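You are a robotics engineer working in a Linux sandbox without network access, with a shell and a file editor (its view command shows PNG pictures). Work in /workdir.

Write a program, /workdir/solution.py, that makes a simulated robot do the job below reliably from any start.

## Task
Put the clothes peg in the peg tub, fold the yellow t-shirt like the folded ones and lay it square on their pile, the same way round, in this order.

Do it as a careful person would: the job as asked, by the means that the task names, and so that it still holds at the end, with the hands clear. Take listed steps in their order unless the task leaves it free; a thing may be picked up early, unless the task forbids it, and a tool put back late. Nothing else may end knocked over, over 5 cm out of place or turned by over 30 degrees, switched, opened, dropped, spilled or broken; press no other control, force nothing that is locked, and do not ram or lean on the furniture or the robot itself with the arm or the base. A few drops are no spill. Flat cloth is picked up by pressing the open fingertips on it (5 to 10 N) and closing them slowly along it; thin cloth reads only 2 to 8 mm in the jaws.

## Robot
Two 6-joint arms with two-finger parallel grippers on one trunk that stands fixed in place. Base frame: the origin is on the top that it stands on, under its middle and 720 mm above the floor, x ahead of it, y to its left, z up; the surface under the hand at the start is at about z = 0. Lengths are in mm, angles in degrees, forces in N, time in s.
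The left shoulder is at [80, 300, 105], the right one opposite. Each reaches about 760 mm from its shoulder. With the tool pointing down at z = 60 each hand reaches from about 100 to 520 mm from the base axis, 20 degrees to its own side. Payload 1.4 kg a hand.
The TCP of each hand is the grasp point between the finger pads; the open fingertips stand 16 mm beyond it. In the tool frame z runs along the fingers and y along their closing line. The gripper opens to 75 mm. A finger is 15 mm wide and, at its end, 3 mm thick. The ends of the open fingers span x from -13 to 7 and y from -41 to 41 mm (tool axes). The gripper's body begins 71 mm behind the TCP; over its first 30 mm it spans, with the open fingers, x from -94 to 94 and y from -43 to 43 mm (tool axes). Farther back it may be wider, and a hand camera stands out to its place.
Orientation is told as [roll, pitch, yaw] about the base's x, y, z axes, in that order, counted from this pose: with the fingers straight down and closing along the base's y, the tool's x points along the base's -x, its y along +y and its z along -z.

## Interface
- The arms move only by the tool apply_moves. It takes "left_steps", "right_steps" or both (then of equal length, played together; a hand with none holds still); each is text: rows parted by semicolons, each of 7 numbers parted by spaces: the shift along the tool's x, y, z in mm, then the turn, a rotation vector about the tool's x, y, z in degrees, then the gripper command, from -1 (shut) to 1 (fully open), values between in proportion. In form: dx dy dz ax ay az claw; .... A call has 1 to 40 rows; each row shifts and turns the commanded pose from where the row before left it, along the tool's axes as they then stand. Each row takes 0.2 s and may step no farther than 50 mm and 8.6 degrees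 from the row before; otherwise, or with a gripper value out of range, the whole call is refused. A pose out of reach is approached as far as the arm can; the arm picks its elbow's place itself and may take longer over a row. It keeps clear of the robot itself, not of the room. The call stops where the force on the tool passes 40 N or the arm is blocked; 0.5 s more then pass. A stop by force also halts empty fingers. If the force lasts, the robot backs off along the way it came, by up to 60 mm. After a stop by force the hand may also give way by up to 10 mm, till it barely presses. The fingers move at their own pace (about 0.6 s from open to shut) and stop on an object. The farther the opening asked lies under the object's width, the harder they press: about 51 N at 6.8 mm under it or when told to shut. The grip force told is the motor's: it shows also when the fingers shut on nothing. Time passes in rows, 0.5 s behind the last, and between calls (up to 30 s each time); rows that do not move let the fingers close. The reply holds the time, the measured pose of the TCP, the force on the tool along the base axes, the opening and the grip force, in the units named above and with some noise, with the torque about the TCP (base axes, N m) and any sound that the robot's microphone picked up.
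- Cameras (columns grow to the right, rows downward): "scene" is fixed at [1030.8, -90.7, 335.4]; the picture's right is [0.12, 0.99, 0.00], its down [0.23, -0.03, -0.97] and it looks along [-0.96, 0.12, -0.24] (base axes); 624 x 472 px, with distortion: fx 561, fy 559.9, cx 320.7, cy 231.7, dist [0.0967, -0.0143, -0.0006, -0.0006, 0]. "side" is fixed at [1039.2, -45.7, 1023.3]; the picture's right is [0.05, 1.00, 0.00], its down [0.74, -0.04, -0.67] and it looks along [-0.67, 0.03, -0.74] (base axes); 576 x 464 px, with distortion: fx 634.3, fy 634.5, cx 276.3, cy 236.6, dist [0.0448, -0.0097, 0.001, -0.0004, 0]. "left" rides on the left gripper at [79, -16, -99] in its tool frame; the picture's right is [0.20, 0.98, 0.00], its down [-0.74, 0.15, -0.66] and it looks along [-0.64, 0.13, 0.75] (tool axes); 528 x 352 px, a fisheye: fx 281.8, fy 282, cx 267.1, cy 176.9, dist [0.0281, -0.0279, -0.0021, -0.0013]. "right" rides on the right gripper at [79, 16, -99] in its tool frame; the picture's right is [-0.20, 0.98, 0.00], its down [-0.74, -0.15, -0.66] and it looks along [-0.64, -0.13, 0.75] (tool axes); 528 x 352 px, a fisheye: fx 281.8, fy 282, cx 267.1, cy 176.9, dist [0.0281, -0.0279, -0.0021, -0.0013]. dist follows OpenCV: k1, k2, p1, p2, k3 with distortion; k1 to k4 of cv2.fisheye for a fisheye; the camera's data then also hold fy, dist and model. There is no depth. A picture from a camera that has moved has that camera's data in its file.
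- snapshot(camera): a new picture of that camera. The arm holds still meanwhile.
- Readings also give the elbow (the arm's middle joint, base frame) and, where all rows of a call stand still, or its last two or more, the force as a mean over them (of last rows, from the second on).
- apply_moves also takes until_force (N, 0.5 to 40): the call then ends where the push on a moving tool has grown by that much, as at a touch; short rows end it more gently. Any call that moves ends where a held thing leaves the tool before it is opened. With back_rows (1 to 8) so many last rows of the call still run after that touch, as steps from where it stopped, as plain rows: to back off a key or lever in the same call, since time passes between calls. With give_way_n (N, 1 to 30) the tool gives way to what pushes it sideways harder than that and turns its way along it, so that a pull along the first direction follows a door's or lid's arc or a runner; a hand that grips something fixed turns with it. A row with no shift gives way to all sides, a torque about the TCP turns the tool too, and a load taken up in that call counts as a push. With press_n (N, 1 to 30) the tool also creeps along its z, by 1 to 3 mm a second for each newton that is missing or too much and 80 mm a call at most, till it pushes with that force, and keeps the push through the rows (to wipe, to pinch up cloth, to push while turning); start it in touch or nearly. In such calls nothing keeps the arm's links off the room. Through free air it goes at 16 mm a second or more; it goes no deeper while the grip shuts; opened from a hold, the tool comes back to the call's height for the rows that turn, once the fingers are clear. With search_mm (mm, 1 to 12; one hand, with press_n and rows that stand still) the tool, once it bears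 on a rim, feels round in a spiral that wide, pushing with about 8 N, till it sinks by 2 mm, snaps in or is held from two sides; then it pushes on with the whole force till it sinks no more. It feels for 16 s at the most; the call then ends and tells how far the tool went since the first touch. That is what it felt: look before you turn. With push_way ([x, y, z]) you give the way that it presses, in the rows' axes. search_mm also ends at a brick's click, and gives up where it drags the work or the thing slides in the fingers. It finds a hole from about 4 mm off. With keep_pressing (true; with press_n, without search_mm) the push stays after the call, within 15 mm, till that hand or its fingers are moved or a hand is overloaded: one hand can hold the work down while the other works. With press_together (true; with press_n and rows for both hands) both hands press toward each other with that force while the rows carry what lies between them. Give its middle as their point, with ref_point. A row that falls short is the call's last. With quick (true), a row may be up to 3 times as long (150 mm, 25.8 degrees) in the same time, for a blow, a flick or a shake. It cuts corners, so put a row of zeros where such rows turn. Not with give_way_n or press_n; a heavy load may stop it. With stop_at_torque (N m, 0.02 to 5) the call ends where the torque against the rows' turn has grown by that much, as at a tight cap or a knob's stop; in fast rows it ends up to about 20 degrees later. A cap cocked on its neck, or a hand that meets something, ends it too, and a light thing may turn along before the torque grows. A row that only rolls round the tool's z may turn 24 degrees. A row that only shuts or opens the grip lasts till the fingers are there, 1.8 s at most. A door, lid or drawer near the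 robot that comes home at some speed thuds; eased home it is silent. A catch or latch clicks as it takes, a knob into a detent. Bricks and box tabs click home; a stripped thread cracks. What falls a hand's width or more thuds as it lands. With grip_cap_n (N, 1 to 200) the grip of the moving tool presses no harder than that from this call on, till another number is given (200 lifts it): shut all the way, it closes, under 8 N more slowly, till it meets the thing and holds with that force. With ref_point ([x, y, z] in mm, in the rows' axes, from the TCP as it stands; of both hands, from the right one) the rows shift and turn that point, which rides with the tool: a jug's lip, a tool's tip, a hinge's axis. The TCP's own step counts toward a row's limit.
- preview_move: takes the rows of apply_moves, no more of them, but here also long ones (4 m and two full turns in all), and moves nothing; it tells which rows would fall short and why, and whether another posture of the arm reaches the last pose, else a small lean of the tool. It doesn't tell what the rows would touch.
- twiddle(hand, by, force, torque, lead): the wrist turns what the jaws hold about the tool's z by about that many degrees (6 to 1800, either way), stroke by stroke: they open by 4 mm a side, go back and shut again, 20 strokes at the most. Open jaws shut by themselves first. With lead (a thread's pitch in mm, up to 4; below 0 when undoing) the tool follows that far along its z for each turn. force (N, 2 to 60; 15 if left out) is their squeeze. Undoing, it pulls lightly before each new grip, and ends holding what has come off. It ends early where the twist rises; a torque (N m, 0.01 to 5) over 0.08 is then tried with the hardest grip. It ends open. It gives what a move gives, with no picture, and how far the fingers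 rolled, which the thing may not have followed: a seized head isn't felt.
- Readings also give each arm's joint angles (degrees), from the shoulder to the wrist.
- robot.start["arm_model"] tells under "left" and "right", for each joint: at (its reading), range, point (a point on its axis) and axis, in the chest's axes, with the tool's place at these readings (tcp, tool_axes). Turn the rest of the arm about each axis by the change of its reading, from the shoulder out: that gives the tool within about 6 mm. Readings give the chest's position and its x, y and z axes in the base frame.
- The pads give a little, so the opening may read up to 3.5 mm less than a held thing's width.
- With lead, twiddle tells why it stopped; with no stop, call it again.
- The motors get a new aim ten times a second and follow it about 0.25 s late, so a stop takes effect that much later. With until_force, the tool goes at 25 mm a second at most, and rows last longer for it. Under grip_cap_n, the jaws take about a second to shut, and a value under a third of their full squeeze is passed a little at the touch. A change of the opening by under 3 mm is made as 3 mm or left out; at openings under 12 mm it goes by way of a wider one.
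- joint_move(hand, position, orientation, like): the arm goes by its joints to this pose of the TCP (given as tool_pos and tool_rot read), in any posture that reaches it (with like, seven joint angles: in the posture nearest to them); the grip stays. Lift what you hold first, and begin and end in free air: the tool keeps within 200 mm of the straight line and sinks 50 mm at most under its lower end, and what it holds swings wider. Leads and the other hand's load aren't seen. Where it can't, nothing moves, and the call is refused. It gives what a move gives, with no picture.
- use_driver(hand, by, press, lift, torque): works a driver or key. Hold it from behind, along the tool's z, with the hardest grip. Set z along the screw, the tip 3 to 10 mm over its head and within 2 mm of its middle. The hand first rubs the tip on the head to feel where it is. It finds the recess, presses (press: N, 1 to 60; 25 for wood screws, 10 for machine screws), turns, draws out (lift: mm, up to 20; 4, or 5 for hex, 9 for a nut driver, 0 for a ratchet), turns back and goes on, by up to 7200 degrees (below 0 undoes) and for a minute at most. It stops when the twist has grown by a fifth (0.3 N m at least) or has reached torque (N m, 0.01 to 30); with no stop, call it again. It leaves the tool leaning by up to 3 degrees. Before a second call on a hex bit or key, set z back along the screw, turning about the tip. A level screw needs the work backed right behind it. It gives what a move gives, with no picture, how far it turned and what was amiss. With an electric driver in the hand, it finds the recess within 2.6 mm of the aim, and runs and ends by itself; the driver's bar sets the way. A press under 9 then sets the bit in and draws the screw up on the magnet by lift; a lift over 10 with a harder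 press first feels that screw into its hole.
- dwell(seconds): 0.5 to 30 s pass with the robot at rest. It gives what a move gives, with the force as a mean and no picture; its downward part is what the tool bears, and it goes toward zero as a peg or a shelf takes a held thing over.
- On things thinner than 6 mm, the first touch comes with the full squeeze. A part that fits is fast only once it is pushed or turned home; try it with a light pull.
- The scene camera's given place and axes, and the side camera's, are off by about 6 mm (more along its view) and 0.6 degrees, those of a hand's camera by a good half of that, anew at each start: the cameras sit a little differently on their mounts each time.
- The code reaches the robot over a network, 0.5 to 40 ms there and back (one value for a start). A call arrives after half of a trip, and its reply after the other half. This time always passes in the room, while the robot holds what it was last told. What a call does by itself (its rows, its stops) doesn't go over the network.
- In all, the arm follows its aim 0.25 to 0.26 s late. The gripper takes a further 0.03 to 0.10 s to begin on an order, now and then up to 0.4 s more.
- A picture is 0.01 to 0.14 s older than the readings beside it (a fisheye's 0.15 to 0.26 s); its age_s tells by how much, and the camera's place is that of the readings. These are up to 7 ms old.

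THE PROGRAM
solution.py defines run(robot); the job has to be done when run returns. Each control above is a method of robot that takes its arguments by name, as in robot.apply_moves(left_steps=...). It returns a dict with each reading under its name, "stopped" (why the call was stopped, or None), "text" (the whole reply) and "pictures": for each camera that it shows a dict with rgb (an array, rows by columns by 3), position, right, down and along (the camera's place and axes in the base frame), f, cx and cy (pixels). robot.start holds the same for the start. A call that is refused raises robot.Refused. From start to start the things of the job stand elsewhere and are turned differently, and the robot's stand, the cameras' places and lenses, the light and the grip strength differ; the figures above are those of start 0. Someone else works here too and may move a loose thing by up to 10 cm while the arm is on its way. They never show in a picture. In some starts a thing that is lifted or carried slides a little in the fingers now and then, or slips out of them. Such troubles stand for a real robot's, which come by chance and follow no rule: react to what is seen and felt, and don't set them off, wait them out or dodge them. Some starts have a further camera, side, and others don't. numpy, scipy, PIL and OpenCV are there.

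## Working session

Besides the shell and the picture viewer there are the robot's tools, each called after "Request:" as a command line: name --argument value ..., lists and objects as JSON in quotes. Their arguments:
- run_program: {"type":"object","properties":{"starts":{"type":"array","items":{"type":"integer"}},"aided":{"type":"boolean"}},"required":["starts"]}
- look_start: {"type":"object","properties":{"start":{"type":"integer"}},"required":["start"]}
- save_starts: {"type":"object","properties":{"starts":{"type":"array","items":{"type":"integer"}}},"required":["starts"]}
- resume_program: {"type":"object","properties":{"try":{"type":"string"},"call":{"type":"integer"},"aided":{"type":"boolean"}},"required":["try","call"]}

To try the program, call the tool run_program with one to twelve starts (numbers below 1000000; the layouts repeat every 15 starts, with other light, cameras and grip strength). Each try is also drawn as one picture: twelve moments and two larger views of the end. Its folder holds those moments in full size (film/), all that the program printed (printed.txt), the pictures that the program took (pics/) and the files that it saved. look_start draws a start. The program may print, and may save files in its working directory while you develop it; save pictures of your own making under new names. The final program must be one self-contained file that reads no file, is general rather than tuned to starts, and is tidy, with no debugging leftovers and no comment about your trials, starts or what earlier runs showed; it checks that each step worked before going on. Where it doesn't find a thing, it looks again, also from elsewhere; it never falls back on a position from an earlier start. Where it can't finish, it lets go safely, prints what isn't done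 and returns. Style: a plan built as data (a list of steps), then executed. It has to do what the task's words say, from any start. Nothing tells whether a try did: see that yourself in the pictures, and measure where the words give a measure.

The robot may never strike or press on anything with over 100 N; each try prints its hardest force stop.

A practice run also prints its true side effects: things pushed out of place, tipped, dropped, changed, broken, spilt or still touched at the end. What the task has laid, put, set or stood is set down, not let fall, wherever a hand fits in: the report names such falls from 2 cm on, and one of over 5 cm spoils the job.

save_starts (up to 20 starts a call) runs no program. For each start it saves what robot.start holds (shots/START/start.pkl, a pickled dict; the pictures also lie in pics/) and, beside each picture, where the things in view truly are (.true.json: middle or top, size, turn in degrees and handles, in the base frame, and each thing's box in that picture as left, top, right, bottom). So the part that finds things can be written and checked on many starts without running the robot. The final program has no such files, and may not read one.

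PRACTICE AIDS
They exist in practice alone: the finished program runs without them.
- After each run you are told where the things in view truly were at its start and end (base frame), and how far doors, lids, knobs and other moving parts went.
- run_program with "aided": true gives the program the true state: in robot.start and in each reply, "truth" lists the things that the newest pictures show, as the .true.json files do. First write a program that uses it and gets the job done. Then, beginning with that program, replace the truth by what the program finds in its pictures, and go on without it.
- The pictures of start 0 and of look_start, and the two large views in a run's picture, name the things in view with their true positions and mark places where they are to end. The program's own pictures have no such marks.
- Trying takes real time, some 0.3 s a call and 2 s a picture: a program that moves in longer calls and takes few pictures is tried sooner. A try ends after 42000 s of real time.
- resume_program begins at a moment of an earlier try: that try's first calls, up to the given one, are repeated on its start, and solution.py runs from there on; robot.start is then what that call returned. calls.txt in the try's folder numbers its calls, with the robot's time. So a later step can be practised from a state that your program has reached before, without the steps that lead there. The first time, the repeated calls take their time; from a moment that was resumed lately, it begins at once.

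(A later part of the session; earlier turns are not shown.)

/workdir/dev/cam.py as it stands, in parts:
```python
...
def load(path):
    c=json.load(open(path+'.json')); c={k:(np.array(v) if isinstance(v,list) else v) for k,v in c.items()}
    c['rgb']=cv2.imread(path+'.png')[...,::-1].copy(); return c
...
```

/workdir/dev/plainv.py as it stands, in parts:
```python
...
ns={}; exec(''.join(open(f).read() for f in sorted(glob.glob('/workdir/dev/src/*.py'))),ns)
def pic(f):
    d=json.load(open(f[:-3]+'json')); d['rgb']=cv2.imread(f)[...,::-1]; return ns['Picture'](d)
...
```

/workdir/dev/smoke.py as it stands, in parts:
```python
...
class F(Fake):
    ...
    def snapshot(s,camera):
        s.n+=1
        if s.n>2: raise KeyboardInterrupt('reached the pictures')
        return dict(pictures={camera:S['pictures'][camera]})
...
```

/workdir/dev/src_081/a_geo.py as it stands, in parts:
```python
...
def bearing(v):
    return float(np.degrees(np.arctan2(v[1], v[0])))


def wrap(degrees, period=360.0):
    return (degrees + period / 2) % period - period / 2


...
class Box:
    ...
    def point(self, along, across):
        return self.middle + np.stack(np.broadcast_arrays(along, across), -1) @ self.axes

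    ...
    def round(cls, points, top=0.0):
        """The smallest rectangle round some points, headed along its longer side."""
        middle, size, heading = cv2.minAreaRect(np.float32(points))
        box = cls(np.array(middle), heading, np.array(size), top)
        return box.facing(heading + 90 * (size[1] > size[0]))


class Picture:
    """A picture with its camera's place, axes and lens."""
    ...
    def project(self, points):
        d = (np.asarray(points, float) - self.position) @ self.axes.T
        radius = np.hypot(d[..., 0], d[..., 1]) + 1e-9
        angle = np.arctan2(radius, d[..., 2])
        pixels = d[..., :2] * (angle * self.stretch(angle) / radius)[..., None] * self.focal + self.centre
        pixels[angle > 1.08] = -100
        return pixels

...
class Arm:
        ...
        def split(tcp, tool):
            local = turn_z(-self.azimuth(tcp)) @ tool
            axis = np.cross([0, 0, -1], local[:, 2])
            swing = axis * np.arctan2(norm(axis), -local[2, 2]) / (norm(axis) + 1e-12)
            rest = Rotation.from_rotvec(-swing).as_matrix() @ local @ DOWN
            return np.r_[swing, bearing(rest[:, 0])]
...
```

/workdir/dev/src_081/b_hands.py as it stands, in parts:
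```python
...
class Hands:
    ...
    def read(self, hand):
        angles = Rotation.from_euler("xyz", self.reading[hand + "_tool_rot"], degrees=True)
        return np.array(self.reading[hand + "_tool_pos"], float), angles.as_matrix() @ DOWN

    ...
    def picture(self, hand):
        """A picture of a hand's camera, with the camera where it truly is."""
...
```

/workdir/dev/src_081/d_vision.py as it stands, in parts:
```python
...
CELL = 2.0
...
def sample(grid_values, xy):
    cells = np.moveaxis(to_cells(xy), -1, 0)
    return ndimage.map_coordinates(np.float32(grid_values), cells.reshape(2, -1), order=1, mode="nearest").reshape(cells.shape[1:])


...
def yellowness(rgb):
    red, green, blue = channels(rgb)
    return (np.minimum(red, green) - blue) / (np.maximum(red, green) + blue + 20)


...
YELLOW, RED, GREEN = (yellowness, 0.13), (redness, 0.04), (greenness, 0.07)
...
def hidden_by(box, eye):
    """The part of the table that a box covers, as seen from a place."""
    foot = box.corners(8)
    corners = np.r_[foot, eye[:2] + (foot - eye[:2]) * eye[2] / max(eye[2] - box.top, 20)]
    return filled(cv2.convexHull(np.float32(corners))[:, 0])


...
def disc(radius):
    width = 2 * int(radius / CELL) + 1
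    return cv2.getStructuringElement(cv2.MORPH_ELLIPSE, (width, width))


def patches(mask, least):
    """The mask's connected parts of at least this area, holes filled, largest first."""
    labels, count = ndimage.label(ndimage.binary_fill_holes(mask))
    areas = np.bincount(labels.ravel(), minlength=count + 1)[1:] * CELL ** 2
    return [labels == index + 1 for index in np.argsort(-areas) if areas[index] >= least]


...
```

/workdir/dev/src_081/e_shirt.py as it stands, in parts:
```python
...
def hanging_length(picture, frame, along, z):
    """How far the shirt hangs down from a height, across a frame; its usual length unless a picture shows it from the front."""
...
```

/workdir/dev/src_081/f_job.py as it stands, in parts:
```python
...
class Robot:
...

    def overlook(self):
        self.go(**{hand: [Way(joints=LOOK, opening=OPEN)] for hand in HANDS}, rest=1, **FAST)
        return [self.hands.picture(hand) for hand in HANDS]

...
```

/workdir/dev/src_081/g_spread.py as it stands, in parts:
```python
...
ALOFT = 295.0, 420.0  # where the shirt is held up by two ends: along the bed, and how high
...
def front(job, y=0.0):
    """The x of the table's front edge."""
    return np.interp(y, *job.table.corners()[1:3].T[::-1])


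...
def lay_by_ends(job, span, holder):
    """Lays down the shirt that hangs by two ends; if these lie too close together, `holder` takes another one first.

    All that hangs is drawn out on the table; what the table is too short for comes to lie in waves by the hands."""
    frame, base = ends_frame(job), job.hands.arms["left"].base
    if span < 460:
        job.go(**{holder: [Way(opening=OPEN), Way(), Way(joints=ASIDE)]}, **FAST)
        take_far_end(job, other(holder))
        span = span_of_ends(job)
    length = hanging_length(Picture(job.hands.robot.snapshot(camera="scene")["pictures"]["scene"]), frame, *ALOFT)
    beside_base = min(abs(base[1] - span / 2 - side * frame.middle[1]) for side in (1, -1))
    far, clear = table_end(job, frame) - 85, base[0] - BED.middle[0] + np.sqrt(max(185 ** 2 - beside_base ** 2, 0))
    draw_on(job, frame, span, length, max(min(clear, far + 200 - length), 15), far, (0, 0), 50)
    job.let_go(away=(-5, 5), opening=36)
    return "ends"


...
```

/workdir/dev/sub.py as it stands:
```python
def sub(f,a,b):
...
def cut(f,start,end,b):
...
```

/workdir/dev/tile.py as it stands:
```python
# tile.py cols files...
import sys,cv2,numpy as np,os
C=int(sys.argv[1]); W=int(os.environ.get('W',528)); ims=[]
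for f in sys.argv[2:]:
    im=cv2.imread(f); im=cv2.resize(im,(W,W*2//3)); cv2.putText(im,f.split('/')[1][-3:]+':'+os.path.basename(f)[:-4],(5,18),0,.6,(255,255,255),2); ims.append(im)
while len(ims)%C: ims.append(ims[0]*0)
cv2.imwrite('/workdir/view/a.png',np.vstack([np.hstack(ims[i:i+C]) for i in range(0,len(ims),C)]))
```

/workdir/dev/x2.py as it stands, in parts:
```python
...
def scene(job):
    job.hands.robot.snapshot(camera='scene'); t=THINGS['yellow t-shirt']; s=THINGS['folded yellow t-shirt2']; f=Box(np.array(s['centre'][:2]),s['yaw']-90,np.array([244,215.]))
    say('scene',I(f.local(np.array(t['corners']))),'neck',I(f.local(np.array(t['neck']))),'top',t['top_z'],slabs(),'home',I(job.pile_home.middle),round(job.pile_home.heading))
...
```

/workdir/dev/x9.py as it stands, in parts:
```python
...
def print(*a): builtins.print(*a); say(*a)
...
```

```bash
cd /workdir && cat dev/src/e_shirt.py dev/src/d_vision.py; cat dev/x9.py dev/x9v.py; cat dev/mk.py; cat dev/sub.py
```

```text
# ---------------------------------------------------------------- seeing the shirt

LENGTH, HALF_WIDTH = 483.0, 174.0
BADGE = np.array([22.0, -6.0])  # where the round print lies on a folded shirt
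# Where a sleeve is taken hold of: along the shirt from its hem, and out from its middle line.
SLEEVE = np.array([[250, 180], [290, 215], [330, 228], [370, 228]], float)
# The top edge: out from the middle line, and how far it there lies under the collar's tips.
NECK = np.array([[0, 24, 40, 54, 66, 120], [10, 8, 4, 0, 9, 32]])


def silhouettes(pictures, table, pile, z):
    """The large yellow patches on the table beside the pile, and where the pictures show no yellow."""
    shown, bare = coloured(pictures, YELLOW, z, beside=pile)
    near = np.abs(table.local(GRID)[..., 1]) < table.size[1] / 2
    return patches(cv2.morphologyEx(np.uint8(shown & near), cv2.MORPH_OPEN, disc(3)), 8000), bare


def find_badge(cloth, blue):
    """The middle of the round print on a shirt's front, if it shows."""
    prints = patches(cv2.morphologyEx(np.uint8(cloth & blue), cv2.MORPH_CLOSE, disc(6)), 1200)
    return GRID[prints[0]].mean(0) if prints else None


def hanging_length(picture, frame, along, z):
    """How far the shirt hangs down from a height, across a frame; its usual length unless a picture shows it from the front."""
    facing = abs(wrap(bearing(picture.position[:2] - frame.point(along, 0)) - frame.heading)) < 55
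    across, down = np.meshgrid(np.r_[-230:231:CELL], np.r_[0:z:CELL])
    pixels = np.float32(picture.project(np.dstack([frame.point(along, across), z - down])))
    yellow = cv2.remap(yellowness(picture.rgb), pixels, None, cv2.INTER_LINEAR)
    found = patches(cv2.morphologyEx(np.uint8(yellow > max(YELLOW[1], 0.6 * np.percentile(yellow, 90))), cv2.MORPH_OPEN, disc(5)), 15000)
    return np.clip(down[found[0]].max(), 220, 410) if found and facing else 345.0


class Cloth:
    """The shirt's silhouette on the table."""

    def __init__(self, pictures, table, pile, z=3.0, near=None):
        found, bare = silhouettes(pictures, table, pile, z)
        if not found:
            raise Trouble("the t-shirt isn't to be seen")
        self.picture, self.level = pictures[0], z
        self.mask = found[0] if near is None else min(found, key=lambda patch: norm(GRID[patch].mean(0) - near))
        self.middle, self.badge = GRID[self.mask].mean(0), find_badge(self.mask, bare)
        self.face = 1 if self.badge is None else -1  # 1 where the back is up
        self.depth = ndimage.gaussian_filter(
            CELL * (ndimage.distance_transform_edt(self.mask) - ndimage.distance_transform_edt(~self.mask)), 1.0)
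        cells = max(cv2.findContours(np.uint8(self.mask), cv2.RETR_EXTERNAL, cv2.CHAIN_APPROX_NONE)[0], key=len)[:, 0, ::-1]
        self.rim = cells * CELL + CORNER

    def around(self, xy, radius):
        """The middle of the cloth within a radius."""
        points = GRID[self.mask]
        return points[np.linalg.norm(points - xy, axis=1) < radius].mean(0)

    def filling(self, xy, radius):
        """The share of a disc that the cloth covers."""
        return (np.linalg.norm(GRID[self.mask] - xy, axis=1) < radius).sum() * CELL ** 2 / (np.pi * radius ** 2)

    def outermost(self, toward, slack=12.0):
        """The corner, or the middle of the edge, that lies farthest toward a bearing."""
        reach = self.rim @ unit(toward)
        near = np.linalg.norm(self.rim - self.rim[reach.argmax()], axis=1) < 110
        chosen = self.rim[near & (reach > reach.max() - slack)]
        return chosen[np.abs((chosen - chosen.mean(0)) @ unit(toward + 90)).argmin()]

    def tips(self):
        """The points where the silhouette sticks out."""
        filling = sample(ndimage.gaussian_filter(np.float32(self.mask), 22 / CELL), self.rim)
        return self.rim[(filling == ndimage.minimum_filter1d(filling, 31, mode="wrap")) & (filling < 0.4)]

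    def crossing(self, start, toward, reach=400):
        """Where a line from a point on the cloth leaves it."""
        line = start + np.r_[0:reach:1.0][:, None] * unit(toward)
        return line[np.argmax(np.r_[sample(self.depth, line)[:-1] < 0, True])]

    def rectangle(self, heading):
        """The rectangle that most of the rim follows."""
        rough = Box.round(self.rim).facing(heading)
        fit = optimize.least_squares(lambda p: Box(p[:2], p[2], p[3:]).outside(self.rim),
                                     np.r_[rough.middle, rough.heading, rough.size], loss="soft_l1", f_scale=4).x
        return Box(fit[:2], fit[2], fit[3:])

    def puckers(self, heading):
        """How strongly dark lines show between the print and the collar; the edge of a shadow doesn't count."""
        along, across = np.moveaxis(Box(self.badge, heading, np.zeros(2)).local(GRID), -1, 0)
        inner = np.float32(self.depth > 8)
        light = np.log(from_above(self.picture, sum(channels(self.picture.rgb)), self.level)[0] + 30)
        light = inner * cv2.GaussianBlur(inner * light, (0, 0), 1.4) / (cv2.GaussianBlur(inner, (0, 0), 1.4) + 1e-6)
        dark = cv2.morphologyEx(light, cv2.MORPH_BLACKHAT, disc(5))
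        return 1000 * np.sqrt(np.average(dark ** 2, weights=(inner + 1e-6) * (np.abs(along + 76) < 38) * (np.abs(across) < 60)))

    def hem(self):
        """A straight edge as long as the hem, with square corners: a frame at its middle, headed into the cloth."""
        found = []
        for first, second in permutations(self.tips(), 2):
            width = norm(second - first)
            hem = Box((first + second) / 2, wrap(bearing(second - first) - 90), np.array([0, width]))
            edge = np.r_[hem.point(0, np.linspace(-0.5, 0.5, 12) * width), hem.point(np.r_[20:90:15], width / 2),
                         hem.point(np.r_[20:90:15], -width / 2)]
            off = np.abs(sample(self.depth, edge)).mean()
            if 280 < width < 385 and off < 14 and sample(self.depth, hem.point(50, 0)) > 25 and unit(hem.heading)[0] < -0.9:
                found.append((off, hem))
        return min(found, key=lambda item: item[0])[1] if found else None

    def collar(self, frame):
        """Turns a frame at the hem toward the neck; gives it, how far off the collar is, and the neck's misfit."""
        found = [(frame, 0.0, np.inf)]
        for heading in frame.heading + np.r_[-12:12.1:0.25]:
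            turned = replace(frame, heading=heading)
            along, across = turned.local(self.rim).T
            near = (along > 300) & (np.abs(across) < 85)
            if near.sum() > 60:
                tops = along[near] + np.interp(np.abs(across[near]), *NECK)
                slope = np.clip(np.polyfit(across[near], tops, 1)[0], -0.08, 0.08)
                found.append((turned, tops.mean(), np.std(tops - slope * across[near])))
        return min(found, key=lambda item: item[2])


# ---------------------------------------------------------------- seeing the table

CELL = 2.0
CORNER = np.array([-80.0, -760.0])
GRID = np.stack(np.meshgrid(np.arange(370), np.arange(830), indexing="ij"), -1) * CELL + CORNER
PEG_HEIGHT, TUB_HEIGHT = 17.0, 50.0


def to_cells(xy):
    return (np.asarray(xy) - CORNER) / CELL


def sample(grid_values, xy):
    cells = np.moveaxis(to_cells(xy), -1, 0)
    return ndimage.map_coordinates(np.float32(grid_values), cells.reshape(2, -1), order=1, mode="nearest").reshape(cells.shape[1:])


def channels(rgb):
    return np.moveaxis(cv2.GaussianBlur(np.float32(rgb), (0, 0), 0.7), -1, 0)


def yellowness(rgb):
    red, green, blue = channels(rgb)
    return (np.minimum(red, green) - blue) / (np.maximum(red, green) + blue + 20)


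def redness(rgb):
    red, green, blue = channels(rgb)
    return (red - green - np.maximum(green - blue, 0)) / (red + green + 20)


def greenness(rgb):
    red, green, blue = channels(rgb)
    return (green - np.maximum(red, blue)) / (green + np.maximum(red, blue) + 20)


def blueness(rgb):
    red, _, blue = channels(rgb)
    return (blue - red) / (blue + red + 20)


def table_coloured(rgb):
    return (blueness(rgb) > 0.14) & (greenness(rgb) < 0.02)


YELLOW, RED, GREEN = (yellowness, 0.13), (redness, 0.04), (greenness, 0.07)


def from_above(picture, values, z=0.0, steepest=0.5, grid=GRID):
    """A picture's values laid on a level, and where that level is in view."""
    points = np.dstack([grid, np.broadcast_to(z, grid.shape[:2])])
    pixels = np.float32(picture.project(points))
    seen = cv2.remap(np.float32(picture.free), pixels, None, cv2.INTER_LINEAR) > 0.99
    seen &= picture.position[2] - z > steepest * np.linalg.norm(points - picture.position, axis=-1)
    return cv2.remap(np.float32(values), pixels, None, cv2.INTER_LINEAR), seen


def filled(corners):
    cells = np.int32(np.round(8 * to_cells(corners)[:, ::-1]))
    return cv2.fillPoly(np.zeros(GRID.shape[:2], np.uint8), [cells], 1, shift=3) > 0


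def hidden_by(box, eye):
    """The part of the table that a box covers, as seen from a place."""
    foot = box.corners(8)
    corners = np.r_[foot, eye[:2] + (foot - eye[:2]) * eye[2] / max(eye[2] - box.top, 20)]
    return filled(cv2.convexHull(np.float32(corners))[:, 0])


def coloured(pictures, colour, z, beside=None):
    """Where a colour lies on a level: some picture shows it and none the bare table. Also where the table is bare."""
    measure, limit = colour
    shown, bare = np.zeros((2, *GRID.shape[:2]), bool)
    for picture in pictures:
        values, seen = from_above(picture, np.dstack([measure(picture.rgb), table_coloured(picture.rgb)]), z)
        if beside:
            seen &= ~hidden_by(beside, picture.position)
        shown |= seen & (values[..., 0] > limit)
        bare |= seen & (values[..., 0] <= limit) & (ndimage.maximum_filter(values[..., 1], 7) > 0.5)
    return shown & ~bare, bare


def disc(radius):
    width = 2 * int(radius / CELL) + 1
    return cv2.getStructuringElement(cv2.MORPH_ELLIPSE, (width, width))


def patches(mask, least):
    """The mask's connected parts of at least this area, holes filled, largest first."""
    labels, count = ndimage.label(ndimage.binary_fill_holes(mask))
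    areas = np.bincount(labels.ravel(), minlength=count + 1)[1:] * CELL ** 2
    return [labels == index + 1 for index in np.argsort(-areas) if areas[index] >= least]


def find_table(pictures):
    """The rectangle that holds the most blue and yellow, and the least of anything else."""
    votes = np.zeros(GRID.shape[:2])
    paler = np.interp(GRID[..., 1], [400, 600], [0.063, 0.125])  # the wall on the left throws light on the table
    for picture in pictures:
        values, seen = from_above(picture, np.dstack([blueness(picture.rgb), yellowness(picture.rgb)]))
        near = seen & (np.abs(GRID - [260, 0]) < [140, 330]).all(-1) & (values[..., 0] > 0.1)
        if near.sum() > 1000:
            blue = np.clip((values[..., 0] - np.median(values[near, 0]) + paler) / 0.03, -1, 1)
            votes += seen * np.where(values[..., 1] > YELLOW[1], 0.7, blue)
    points, votes = GRID[GRID[..., 0] > 150], np.clip(votes, -1, 1)[GRID[..., 0] > 150]

    def reach(values, weights):
        order = np.argsort(values)
        order = order[values[order] > 0]
        total = np.cumsum(weights[order])
        return values[order][total.argmax()]

    def fit(heading):
        x, y = (points @ unit(heading), points @ unit(heading + 90))
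        front = reach(x, votes * (np.abs(y) < 350))
        left, right = (reach(sign * y, votes * (x < front)) for sign in (1, -1))
        box = Box(np.zeros(2), heading, np.array([front + 100, left + right]))
        box.middle = box.point((front - 100) / 2, (left - right) / 2)
        return votes[box.outside(points) < 0].sum(), box

    return max((fit(heading) for heading in np.r_[-6:6.1:0.5]), key=lambda found: found[0])[1]


def find_peg(pictures, table):
    mask = cv2.morphologyEx(np.uint8(coloured(pictures, RED, PEG_HEIGHT / 2)[0]), cv2.MORPH_OPEN, disc(2))
    for patch in patches(cv2.dilate(mask, disc(12)), 2000):
        points = GRID[patch & (mask > 0)]
        along = np.linalg.eigh(np.cov(points.T))[1][:, 1]
        peg = Box(np.zeros(2), bearing(along), np.zeros(2), PEG_HEIGHT)
        local = peg.local(points)
        peg.middle, peg.size = peg.point((local[:, 0].min() + local[:, 0].max()) / 2, local[:, 1].mean()), np.ptp(local, axis=0)
        if len(points) * CELL ** 2 > 350 and 50 < peg.size[0] < 120 and peg.size[1] < 50 and table.outside(peg.middle) < -10:
            return peg
    return None


def find_tub(pictures, table):
    mask = coloured(pictures, GREEN, TUB_HEIGHT)[0] & (table.outside(GRID) < 20)
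    for patch in patches(cv2.morphologyEx(np.uint8(mask), cv2.MORPH_OPEN, disc(3)), 2500):
        tub = Box.round(GRID[patch], TUB_HEIGHT)
        if tub.size.min() > 80 and np.ptp(tub.size) < 20:
            return tub
    return None


def find_piles(pictures, table, top):
    """Rectangles round the large yellow patches, headed away from the robot, with how well they are filled."""
    mask = ndimage.binary_fill_holes(coloured(pictures, YELLOW, top)[0] & (table.outside(GRID) < 10))
    found = []
    for patch in patches(cv2.morphologyEx(np.uint8(mask), cv2.MORPH_OPEN, disc(32)), 10000):
        near = mask & (Box.round(GRID[patch]).outside(GRID) < 15)
        points = GRID[cv2.morphologyEx(np.uint8(near), cv2.MORPH_OPEN, disc(10)) > 0]
        box = Box.round(points, top).facing(0)
        hull = cv2.contourArea(cv2.convexHull(np.float32(points)))
        found.append((hull / box.size.prod(), box, len(points) * CELL ** 2 / box.size.prod()))
    return [item[1:] for item in sorted(found, key=lambda item: -item[0])]


def lies_in(picture, table, box, colour, z):
    """Whether a picture shows a colour in a box, and next to none of it round about."""
    off = box.outside(GRID[coloured([picture], colour, z)[0] & (table.outside(GRID) < -25)])
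    return (off < 10).sum() * CELL ** 2 > 300 and (off < 10).sum() > 0.93 * (off < 60).sum()


def level_of(pictures, box):
    """The height at which two pictures agree best about the print in the middle of a box."""
    grid = box.point(*np.meshgrid(np.r_[-60:100:2.0], np.r_[-70:70:2.0]))
    tints = [blueness(picture.rgb) for picture in pictures]

    def likeness(z):
        (a, seen_a), (b, seen_b) = (from_above(picture, tint, z, grid=grid) for picture, tint in zip(pictures, tints))
        both = seen_a & seen_b
        return np.corrcoef(a[both], b[both])[0, 1] if both.mean() > 0.3 else -1

    return max(np.r_[10:150:1.0], key=likeness)
def hems(job,what):
    job.hands.robot.snapshot(camera='scene'); t=THINGS['yellow t-shirt']; c=np.array(t['own_corners']+[t['neck']]); f=job.pack
    print(what,I(np.c_[f.local(c),c[:,2]]),'tips',I([np.r_[f.local(job.hands.tip(h)),job.hands.tip(h)[2]] for h in HANDS]),[job.hands.opening(h) for h in HANDS])
def trial(job):
    hands,(cloth,pack)=job.hands,find_pack(job)
    job.go(left=[Way(joints=LOOK)], **FAST)
    held = pack.point(pack.size[0] / 2 - np.clip(job.under - 45, 145, pack.size[0] - 55), 0)
    edges={h:cloth.crossing(held, pack.heading + s * 90) for h,s in SIDE.items()}
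    print('edges',I([pack.local(e) for e in edges.values()]))
    def mk(h,deeper=0,depth=BITE,**k): return Nip(edges[h]-deeper*unit(pack.heading+SIDE[h]*90),pack.heading-SIDE[h]*90,pack.heading,depth,**k)
    VARIANT(job,mk,pack)
    job.grips = np.array([pack.local(hands.tip(hand)) for hand in HANDS]); hems(job,'nipped')
    for h in HANDS: hands.picture(h)
    job.go_both([pack_pair(job, pack, 5, 55)], speed=135); hems(job,'55')
    for h in HANDS: hands.picture(h)
    L=to_fold(job); job.go_both([pack_pair(job,pack,0.2*L,0.75*L),pack_pair(job,pack,0.7*L,62+L+40)],speed=135); hems(job,'hung')
    for h in HANDS: hands.picture(h)
import builtins
def print(*a): builtins.print(*a); say(*a)
def lean_out(job,h,pack,by=24):
    t=job.hands.tip(h); job.go(**{h:[way(t[:2],t[2]+6,pack.heading,0,-SIDE[h]*by)]},fine=True,touching=True,speed=100)
def base(job,mk,pack): job.nip(10.0,**{h:mk(h,thick=6,swing=12) for h in HANDS})
def seq(job,mk,pack,thick=5,force=10.,**k):
    job.nip(force,left=mk('left',thick=thick,**k)); lean_out(job,'left',pack); job.nip(force,right=mk('right',thick=thick,**k))
def rebuild(job):
    look_round(job); job.tub=find_tub(job.pictures,job.table)
    job.pile=Box(np.array([305.,277]),-7.,np.array([222.,200]),62.); job.pile_top=62.; job.pack=Box(np.array([270.,0]),0.,np.array([230.,215])); see_pile(job)
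    job.pack=Box(np.array([270.,0]),0.,np.array([230.,215])); job.under=236.; job.packs=1; job.deeper=dict.fromkeys(HANDS,0.)
    job.pile_home=job.pile
def fixed(job,mk,pack,at=107,**k):
    held=pack.size[0] / 2 - np.clip(job.under - 45, 145, pack.size[0] - 55)
    job.nip(10.0,**{h:Nip(pack.point(held,s*at),pack.heading-s*90,pack.heading,61,thick=6,swing=12) for h,s in SIDE.items()})
VARIANT=fixed
# usage: mk.py exp.py[,more.py] "step1 step2 ..." [run_dir_name step_name]
import sys,glob,base64,zlib
src=''.join(open(f).read() for f in sorted(glob.glob('/workdir/dev/src/*.py')))
src+=open('/workdir/dev/dbg.py').read()+open('/workdir/dev/harness.py').read()
for f in sys.argv[1].split(','): src+=open('/workdir/dev/'+f).read()
if len(sys.argv)>3:
    f=sorted(glob.glob(f'/workdir/runs/{sys.argv[3]}/state_*_{sys.argv[4]}.pkl'))[int(sys.argv[5]) if len(sys.argv)>5 else -1]
    src+=f"\nRESUME={base64.b64encode(zlib.compress(open(f,'rb').read())).decode()!r}\n"
    print('resume',sys.argv[3],'call',int(f.split('state_')[1].split('_')[0]))
src+=f"\ndef run(robot): play(robot,[{','.join(sys.argv[2].split())}])\n"
open('/workdir/solution.py','w').write(src)
compile(src,'s','exec')
def sub(f,a,b):
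    f='/workdir/dev/src/'+f.removesuffix('.py')+'.py'; s=open(f).read(); assert s.count(a)==1,(f,s.count(a),a); open(f,'w').write(s.replace(a,b))
def cut(f,start,end,b):
    f='/workdir/dev/src/'+f.removesuffix('.py')+'.py'; s=open(f).read(); i=s.index(start); j=s.index(end,i+1) if end else len(s); open(f,'w').write(s[:i]+b+s[j:])
```

```bash
cd /workdir && for r in runs/08[2-7]_*; do echo "== $r"; ls $r/pics | grep scene | grep png | tr '\n' ' '; echo; cut -c1-260 $r/printed.txt | tail -12; done; python3 - <<'E'
import json,glob,numpy as np
az=[]
for f in sorted(glob.glob('/workdir/runs/0[78]*/pics/000_scene.json')):
    d=json.load(open(f)); p=np.array(d['position']); az.append((round(float(np.degrees(np.arctan2(p[1],p[0]-330)))),round(p[2])))
print(sorted(set(az)))
E
```

```text
== runs/082_start250
224_scene.png 228_scene.png 232_scene.png 
edges [[-57,110],[-57,-107]]
nipped [[-79,-14,7],[-65,45,12],[38,20,5],[61,-32,6],[-113,-4,7]] tips [[-58,67,-2],[-56,-60,-1]] [7.0, 5.7]
55 [[-81,-28,16],[-59,47,39],[24,44,19],[48,-40,9],[-104,-2,32]] tips [[-54,66,53],[-53,-59,52]] [6.5, 4.9]
hung [[58,-27,223],[56,49,252],[113,58,242],[129,-58,230],[29,-1,222]] tips [[58,64,271],[62,-59,272]] [6.5, 4.9]
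== runs/083_start305

  File "solution.py", line 2085, in play
    job=make_job(robot,Robot)
  File "solution.py", line 2075, in make_job
    if RESUME is None: return cls(Spy(robot))
                              ~~~^^^^^^^^^^^^
  File "solution.py", line 984, in __init__
    self.hands = Hands(robot)
                 ~~~~~^^^^^^^
  File "solution.py", line 338, in __init__
    self.mounts = {h: self.mount(h, Picture(robot.start["pictures"][h])) for h in HANDS}
                                            ~~~~~~~~~~~~~~~~~~~~~~~^^^
KeyError: 'right'
== runs/085_start305

== runs/086_start305
236_scene.png 240_scene.png 244_scene.png 
edges [[-58,115],[-58,-116]]
nipped [[-86,-30,5],[-46,61,4],[-17,-37,11],[19,-62,19],[-124,11,2]] tips [[-56,72,-5],[-58,-76,-10]] [8.3, 5.1]
55 [[-89,-22,7],[-39,63,47],[-22,-25,6],[10,-62,20],[-112,10,39]] tips [[-52,71,53],[-53,-75,53]] [8.0, 5.1]
hung [[53,71,68],[92,63,265],[99,31,191],[81,-76,233],[27,16,226]] tips [[61,69,275],[60,-73,273]] [8.0, 5.1]
== runs/087_start305
236_scene.png 240_scene.png 244_scene.png 
edges [[-61,118],[-61,-119]]
nipped [[-80,-24,3],[-42,55,6],[-13,-30,11],[24,-53,18],[-121,13,2]] tips [[-58,52,2],[-59,-53,4]] [9.9, 7.0]
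55 [[-73,-31,21],[-39,55,56],[-18,-25,31],[20,-52,42],[-111,15,15]] tips [[-55,51,53],[-54,-53,53]] [9.6, 6.7]
hung [[53,-28,237],[74,48,287],[99,-16,269],[123,-49,282],[26,21,216]] tips [[61,49,276],[61,-51,276]] [9.6, 6.7]
[(-121, 359), (-100, 307), (-99, 452), (-88, 416), (-65, 546), (-60, 557), (-47, 367), (-43, 357), (-28, 406), (-24, 489), (-22, 583), (-19, 411), (-18, 422), (-14, 403), (-14, 494), (-13, 403), (-10, 428), (-8, 492), (-8, 542), (-6, 331), (-5, 597), (-4, 325), (-2, 412), (-2, 438), (-1, 383), (1, 351), (1, 365), (1, 455), (1, 481), (1, 576), (1, 626), (2, 320), (3, 492), (8, 375), (8, 406), (8, 498), (9, 401), (9, 458), (10, 516), (11, 326), (11, 574), (12, 452), (12, 465), (13, 507), (13, 716), (14, 330), (16, 442), (16, 462), (16, 640), (17, 366), (17, 402), (18, 330), (20, 328), (20, 409), (20, 502), (24, 506), (26, 357), (27, 627), (30, 511)]
```

```bash
cd /workdir && cat dev/plainm.py; cat dev/plainp.py; cat dev/xarm.py | cut -c1-300; cat dev/x2.py | cut -c1-260; cat dev/harness.py | cut -c1-220; nproc
```

```text
# plainm.py RUN [starts]: the shirt on the pile against the bare pile seen just before the lay (raw camera poses, same posture)
exec(open('/workdir/dev/plainv.py').read().split("if __name__")[0])
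from dataclasses import replace
Box,Cloth,GRID=ns['Box'],ns['Cloth'],ns['GRID']
TABLE=Box(np.array([300.,100]),0.,np.array([900.,1700]))
def cloth(f,z):
    p=pic(f); p.free=np.ones(p.rgb.shape[:2],bool); p.free[int(.83*352):]=0
    return Cloth([p],TABLE,None,z,p.position[:2])
I=lambda v:np.round(v).astype(int).tolist()
ims=[]
for d in sorted(glob.glob(f'/workdir/runs/{sys.argv[1]}_start*')):
    s=d.split('start')[1]
    if sys.argv[2:] and s not in sys.argv[2:]: continue
    if 'The job is done' not in open(d+'/printed.txt').read(): continue
    fs=sorted(glob.glob(d+'/pics/*_left.png'),key=lambda f:int(os.path.basename(f).split('_')[0]))
    pos=np.array([json.load(open(f[:-3]+'json'))['position'] for f in fs])
    k=max(i for i in range(2,len(fs)) if pos[i-1][1]<130 and abs(pos[i][1]-pos[i-2][1])<60 and pos[i][1]>150 and pos[i-1][2]>380 and pos[i][2]-pos[i-2][2]>8)
    bare,pack,on=cloth(fs[k-2],62),cloth(fs[k-1],18),cloth(fs[k],80)
    r=bare.rectangle(-10); slab=replace(r,middle=bare.badge-ns['BADGE']@r.axes)
    b=slab.local(bare.rim); o=slab.local(on.rim); q=on.rectangle(slab.heading); pr=pack.rectangle(0)
    corner=[np.linalg.norm(on.rim-c,axis=1).min() for c in q.corners()]
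    print(s,'slab',I(np.ptp(b,axis=0)),'shirt',I(np.ptp(o,axis=0)),'edges near/right',I(o.min(0)-b.min(0)),'far/left',I(o.max(0)-b.max(0)),'turn',round(q.heading-slab.heading),'out',round(q.outside(on.rim).max()),'corners',I(corner),'pack',I(pr.size),I([np.linalg.norm(pack.rim-c,axis=1).min() for c in pr.corners()]),'badge',I(slab.local(on.badge)),'puck %.1f %.1f'%(pack.puckers(pr.heading),on.puckers(slab.heading)))
    row=[]
    for c,fr,z in (pack,pr,18),(on,slab,80):
        u=np.r_[-150:150:1.]; A,B=np.meshgrid(-u,-u,indexing='ij')
        im=np.ascontiguousarray(cv2.remap(c.picture.rgb,np.float32(c.picture.project(np.dstack([fr.point(A,B),0*A+z]))),None,cv2.INTER_CUBIC)[...,::-1])
        if c is on: cv2.polylines(im,[np.int32(150-b[:,::-1])],True,(0,0,255),1)
        cv2.putText(im,s,(5,18),0,.6,(255,255,255),2); ims.append(im)
C=6
while len(ims)%C: ims.append(ims[0]*0)
cv2.imwrite('/workdir/view/a.png',np.vstack([np.hstack(ims[i:i+C]) for i in range(0,len(ims),C)]))
# plainp.py RUN [starts]: every folded pack that check_pack looked at (raw camera poses), and the look before the fold
exec(open('/workdir/dev/plainm.py').read().split("ims=[]\nfor d")[0])
ims=[]
for d in sorted(glob.glob(f'/workdir/runs/{sys.argv[1]}_start*')):
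    s=d.split('start')[1]
    if sys.argv[2:] and s not in sys.argv[2:]: continue
    fs=sorted(glob.glob(d+'/pics/*_left.png'),key=lambda f:int(os.path.basename(f).split('_')[0]))
    pos=np.array([json.load(open(f[:-3]+'json'))['position'] for f in fs]); num=[int(os.path.basename(f).split('_')[0]) for f in fs]
    for i in range(9,len(fs)):
        if not(abs(pos[i][1])<90 and pos[i][2]>390 and pos[i][2]<470 and os.path.exists(f'{d}/pics/{num[i-1]+1:03d}_right.png')): continue
        try: c=cloth(fs[i],18)
        except Exception: continue
        pr=c.rectangle(0)
        if c.badge is None or pr.size.max()>300: continue
        print(s,num[i],I(pr.size),'wide',round(np.ptp(pr.local(c.rim)[:,1])),'out',round(pr.outside(c.rim).max()),'badge',I(pr.local(c.badge)),'puck %.1f'%c.puckers(pr.heading))
        u=np.r_[-150:150:1.]; A,B=np.meshgrid(-u,-u,indexing='ij')
        im=np.ascontiguousarray(cv2.remap(c.picture.rgb,np.float32(c.picture.project(np.dstack([pr.point(A,B),0*A+18]))),None,cv2.INTER_CUBIC)[...,::-1])
        cv2.putText(im,f'{s}:{num[i]}',(5,18),0,.6,(255,255,255),2); ims.append(im)
C=6
while len(ims)%C: ims.append(ims[0]*0)
cv2.imwrite('/workdir/view/a.png',np.vstack([np.hstack(ims[i:i+C]) for i in range(0,len(ims),C)]))

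ARM={'arm_model': {'left': {'at': [0.4, 25.6, 0.0, 75.69, 81.12, 89.6, 0.36], 'range': [[-148.0, 173.0], [-88.0, 118.0], [0.0, 0.0], [2.0, 175.0], [-88.0, 88.0], [2.0, 178.0], [-118.0, 118.0]], 'point': [[60.0, 300.0, -40.9], [80.0, 299.8, 0.0], [80.0, 299.8, 0.0], [194.1, 299.0, 238.1], [446.1, 297
def make_job(robot,cls):
    r=dict(robot.dwell(seconds=0.5)); r.update(ARM); r['pictures']={h:robot.snapshot(camera=h)['pictures'][h] for h in HANDS}
    return cls(Spy(robot,r))
SNAP=()
def print(*a): say('P:',*[str(x)[:130] for x in a])
def slabs(): return ' '.join(f"{I(THINGS[k]['centre'][:2])}{THINGS[k]['yaw']-90:.0f}" for k in sorted(THINGS) if k.startswith('folded'))
_pp=push_pile
def push_pile(job,w,p,*g):
    a=job.pile; say('PUSH',I(a.middle),round(a.heading),'->',I(p.middle),round(p.heading)); _pp(job,w,p,*g)
_sp=see_pile
def see_pile(job):
    try: return _sp(job)
    finally: p=job.pile; say('SEEN',I(p.middle),round(p.heading),'true',slabs())
_fp=find_pack
def find_pack(job):
    c,p=_fp(job); o=p.outside(c.rim); t=THINGS['yellow t-shirt']
    if sys._getframe(1).f_code.co_name!='take_pack':
        say('pack',I(p.middle),round(p.heading),I(p.size),'out',I([o.min(),o.max()]),'badge',c.badge is not None and I(p.local(c.badge)),'under',round(job.under),'own',I(p.local(np.array(t['own_corners']))),'top',t['top_z'],'wide',round(np.ptp(p.local(c.rim)[:
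    return c,p
def peek(job): find_pack(job)
_tp=top_of_pile
def top_of_pile(job):
    c=_tp(job); p=job.pile; o=p.local(c.rim); r=c.rectangle(p.heading)
    info=('rim',I(o.min(0)),I(o.max(0)),'out',round(p.outside(c.rim).max()),'rect',I(p.local(r.middle)),round(r.heading-p.heading),I(r.size),'badge',c.badge is not None and I(p.local(c.badge)),'puck',c.badge is not None and round(float(c.puckers(p.heading)),1)
    if sys._getframe(1).f_code.co_name=='check_pile':
        s=THINGS['folded yellow t-shirt2']; f=Box(np.array(s['centre'][:2]),s['yaw']-90,np.array([244,215.])); t=THINGS['yellow t-shirt']
        say('ONPILE',*info,'was',I(job.print_at),'|true',I(f.local(np.array(t['corners']))),'neck',I(f.local(np.array(t['neck']))),'top',t['top_z'],'slab',I(job.pile.local(f.middle)),round(f.heading-job.pile.heading))
    else: say('TOP',*info)
    return c
def checked(job): attempt(job,check_pile)
_snap=snap
def snap(hands):
    hands.robot.snapshot(camera='scene'); s=THINGS['folded yellow t-shirt2']; f=Box(np.array(s['centre'][:2]),s['yaw']-90,np.array([244,215.])); t=THINGS['yellow t-shirt']; c=np.array(t['corners']+[t['neck']])
    say('   in pile',I(np.c_[f.local(c),c[:,2]]),'tips',I([f.local(hands.tip(h)) for h in HANDS]))
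def scene(job):
    job.hands.robot.snapshot(camera='scene'); t=THINGS['yellow t-shirt']; s=THINGS['folded yellow t-shirt2']; f=Box(np.array(s['centre'][:2]),s['yaw']-90,np.array([244,215.]))
    say('scene',I(f.local(np.array(t['corners']))),'neck',I(f.local(np.array(t['neck']))),'top',t['top_z'],slabs(),'home',I(job.pile_home.middle),round(job.pile_home.heading))
def fix(job): job.pile_top=job.pile.top

# ---- dev harness: steps with saved states
RESUME=None
def pack(v): return ('Box',v.__dict__) if isinstance(v,Box) else v
def unpack(v): return Box(**v[1]) if isinstance(v,tuple) and len(v)==2 and isinstance(v[0],str) and v[0]=='Box' else v
def save_state(job,name):
    h=job.hands
    st=dict(start={k:v for k,v in h.robot.start.items() if k in('arm_model','chest position')},errors={k:a.errors for k,a in h.arms.items()},
            command=h.command,settled=h.settled,lag=h.lag,aperture=h.aperture,mounts=h.mounts,ncall=NCALL[0],things=dict(THINGS),
            attrs={k:pack(v) for k,v in job.__dict__.items() if k not in('hands','pics','pictures')})
    pickle.dump(st,open(f'state_{NCALL[0]:03d}_{name}.pkl','wb'))
def make_job(robot,cls):
    if RESUME is None: return cls(Spy(robot))
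    import base64,zlib
    st=pickle.loads(zlib.decompress(base64.b64decode(RESUME))); THINGS.update(st['things']); NCALL[0]=st['ncall']
    spy=Spy(robot,{**st['start'],**robot.start,'pictures':{h:dict(rgb=0,position=[0]*3,right=[0]*3,down=[0]*3,along=[0]*3,f=1,cx=1,cy=1) for h in HANDS}})
    if 'left_tool_pos' not in spy.start: spy.start.update({k:v for k,v in robot.dwell(seconds=0.5).items() if k!='pictures'}); NCALL[0]+=1; note(spy.start)
    job=cls(spy); h=job.hands
    for k in HANDS: h.arms[k].errors=st['errors'][k]
    h.command,h.settled,h.lag,h.aperture,h.mounts=st['command'],st['settled'],st['lag'],st['aperture'],st['mounts']; job.__dict__.update({k:unpack(v) for k,v in st['attrs'].items()})
    return job
def play(robot,steps):
    job=make_job(robot,Robot)
    try:
        for f in steps:
            say('==',f.__name__); f(job); save_state(job,f.__name__)
    except Exception:
        import traceback; say('FAILED',traceback.format_exc()[-700:])
    finally: dump(job)
2
```

```bash
cd /workdir && python3 dev/tile.py 2 runs/086_start305/pics/244_scene.png runs/087_start305/pics/244_scene.png runs/082_start250/pics/232_scene.png runs/081_start305/film.png 2>&1 | tail -1; python3 dev/tile.py 3 runs/086_start305/pics/244_scene.png runs/087_start305/pics/244_scene.png runs/082_start250/pics/232_scene.png
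```

```text
(no output)
```

View /workdir/view/a.png

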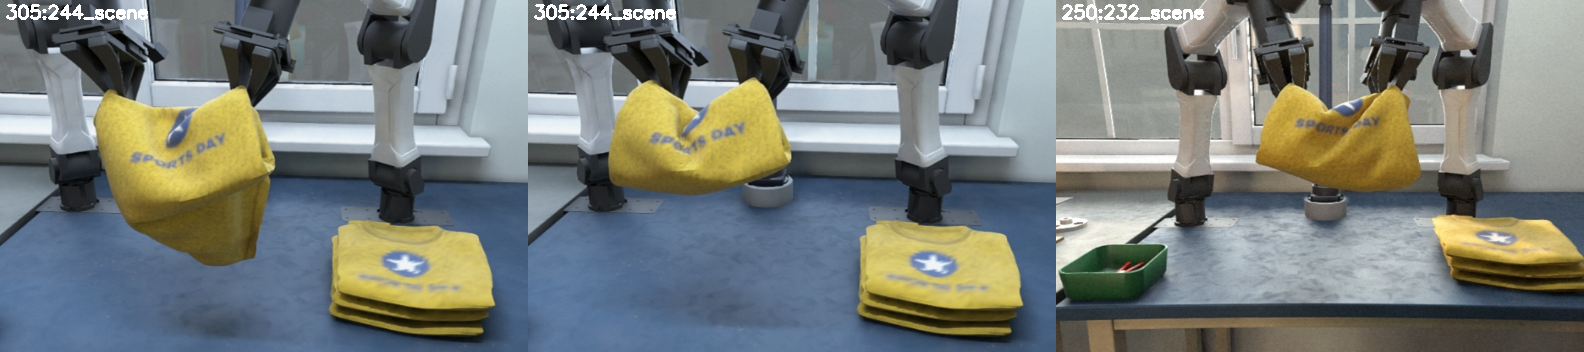

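```bash
cd /workdir && cp -r dev/src dev/src_087 && python3 - <<'E'
exec(open('/workdir/dev/sub.py').read())
cut('e_shirt','def hanging_length','class Cloth','''def hanging_length(picture, frame, along, z, half_width, pile):
    """How far the shirt hangs down from a height, across a frame; None unless the picture shows it from the front."""
    eye = picture.position
    across, down = np.meshgrid(np.r_[-half_width:half_width:CELL], np.r_[0:z:CELL])
    points = np.dstack([frame.point(along, across), z - down])
    yellow = cv2.remap(yellowness(picture.rgb), np.float32(picture.project(points)), None, cv2.INTER_LINEAR)
    behind = eye[:2] + (points[..., :2] - eye[:2]) * eye[2] / np.maximum(eye[2] - points[..., 2:], 1)
    cloth = (yellow > max(YELLOW[1], 0.6 * np.percentile(yellow, 90))) & (sample(hidden_by(pile, eye), behind) == 0)
    found = patches(cv2.morphologyEx(np.uint8(cloth), cv2.MORPH_OPEN, disc(5)), 12000)
    return down[found[0]].max() if found and abs(wrap(bearing(eye[:2] - frame.point(along, 0)) - frame.heading)) < 55 else None


''')
sub('g_spread','''    length = hanging_length(Picture(job.hands.robot.snapshot(camera="scene")["pictures"]["scene"]), frame, *ALOFT)
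''','''    length = np.clip(hanging_length(job.scene(), frame, *ALOFT, 230, job.pile) or 345, 220, 410)
''')
sub('f_job','''    def overlook(self):''','''    def scene(self):
        return Picture(self.hands.robot.snapshot(camera="scene")["pictures"]["scene"])

    def overlook(self):''')
E
cat > /tmp/t.py <<'E'
import sys; sys.argv=['x','081']
exec(open('/workdir/dev/plainv.py').read().split("if __name__")[0])
print([k for k in dir() if not k.startswith('_')])
E
head -20 dev/plainv.py | cut -c1-250; grep -n "class Picture" -A32 dev/src/a_geo.py
```

```text
# plainv.py RUN [starts]: last picture of the left hand (the pile), turned to a top view
import sys,glob,json,re,os,numpy as np,cv2
ns={}; exec(''.join(open(f).read() for f in sorted(glob.glob('/workdir/dev/src/*.py'))),ns)
def pic(f):
    d=json.load(open(f[:-3]+'json')); d['rgb']=cv2.imread(f)[...,::-1]; return ns['Picture'](d)
def top(f,z=85,half=175,res=.85,at=None):
    p=pic(f); H,W=p.rgb.shape[:2]
    def ortho(c,half,res):
        u=np.r_[-half:half:res]; X,Y=np.meshgrid(c[0]-u,c[1]-u,indexing='ij')
        px=np.float32(p.project(np.dstack([X,Y,0*X+z]))); return cv2.remap(p.rgb,px,None,cv2.INTER_CUBIC),X,Y
    if at is None:
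        im,X,Y=ortho(p.position[:2],190,3); m=ns['yellowness'](im)>ns['YELLOW'][1]*1.3
        at=np.array([X[m].mean(),Y[m].mean()]) if m.any() else p.position[:2]
    return np.ascontiguousarray(ortho(at,half,res)[0][...,::-1])
if __name__=='__main__':
    ims=[]; C=int(os.environ.get('C',4))
    for d in sorted(glob.glob(f'/workdir/runs/{sys.argv[1]}_start*')):
        s=d.split('start')[1]
        if sys.argv[2:] and s not in sys.argv[2:]: continue
        fs=sorted(glob.glob(d+'/pics/*_left.png'),key=lambda f:int(os.path.basename(f).split('_')[0]))
118:class Picture:
119-    """A picture with its camera's place, axes and lens."""
120-
121-    def __init__(self, data):
122-        self.rgb = np.asarray(data["rgb"])
123-        self.position = np.array(data["position"], float)
124-        self.axes = np.array([data["right"], data["down"], data["along"]], float)
125-        self.focal = np.array([data["f"], data.get("fy", data["f"])])
126-        self.centre = np.array([data["cx"], data["cy"]])
127-        self.dist = np.r_[data.get("dist", []), np.zeros(5)][:4]
128-        if data.get("model") != "fisheye":  # an ordinary lens, in the terms of a fisheye
129-            self.dist = np.array([1 / 3 + self.dist[0], 2 / 15 + self.dist[:2].sum(), 0, 0])
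130-
131-    def correct(self, error):
132-        self.position = self.position + error[:3]
133-        self.axes = self.axes @ Rotation.from_rotvec(error[3:]).as_matrix().T
134-
135-    def stretch(self, angle):
136-        return 1 + np.polyval(np.r_[self.dist[::-1], 0], angle * angle)
137-
138-    def project(self, points):
139-        d = (np.asarray(points, float) - self.position) @ self.axes.T
140-        radius = np.hypot(d[..., 0], d[..., 1]) + 1e-9
141-        angle = np.arctan2(radius, d[..., 2])
142-        pixels = d[..., :2] * (angle * self.stretch(angle) / radius)[..., None] * self.focal + self.centre
143-        pixels[angle > 1.08] = -100
144-        return pixels
145-
146-    def rays(self, pixels):
147-        xy = (np.asarray(pixels, float) - self.centre) / self.focal
148-        radius = angle = np.linalg.norm(xy, axis=-1) + 1e-9
149-        for _ in range(8):
150-            angle = radius / self.stretch(angle)
```

```bash
cd /workdir && cat > /tmp/t.py <<'E'
import sys
exec(open('/workdir/dev/plainv.py').read().split("if __name__")[0])
Box=ns['Box']
for f,pk in ('086_start305/pics/244',0),('087_start305/pics/244',0),('082_start250/pics/232',0):
    p=pic(f'/workdir/runs/{f}_scene.png')
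    hs=[json.load(open(g)) for g in sorted(glob.glob(f'/workdir/runs/{f[:-3]}*_[lr]*t.json'))[-2:]]
    print(np.round(p.position),[np.round(h['position']) for h in hs])
    pile=Box(np.array([305.,277]),-7.,np.array([222.,200]),62.)
    for x in 290,310,330,350:
        print(x,ns['hanging_length'](p,Box(np.array([x,0.]),0.,np.zeros(2)),0,275,130,pile),end='; ')
    print()
E
python3 /tmp/t.py; grep -n "PACK\|pack" runs/086_start305/printed.txt | head
```

```text
[947. 130. 465.] [array([220.,  65., 341.]), array([ 205., -100.,  341.])]
290 256.0; 310 242.0; 330 230.0; 350 216.0; 
[947. 130. 465.] [array([207.,  41., 334.]), array([195., -82., 335.])]
290 128.0; 310 118.0; 330 108.0; 350 100.0; 
[985.  20. 320.] [array([206.,  77., 347.]), array([227., -64., 334.])]
290 130.0; 310 126.0; 330 120.0; 350 116.0; 
```

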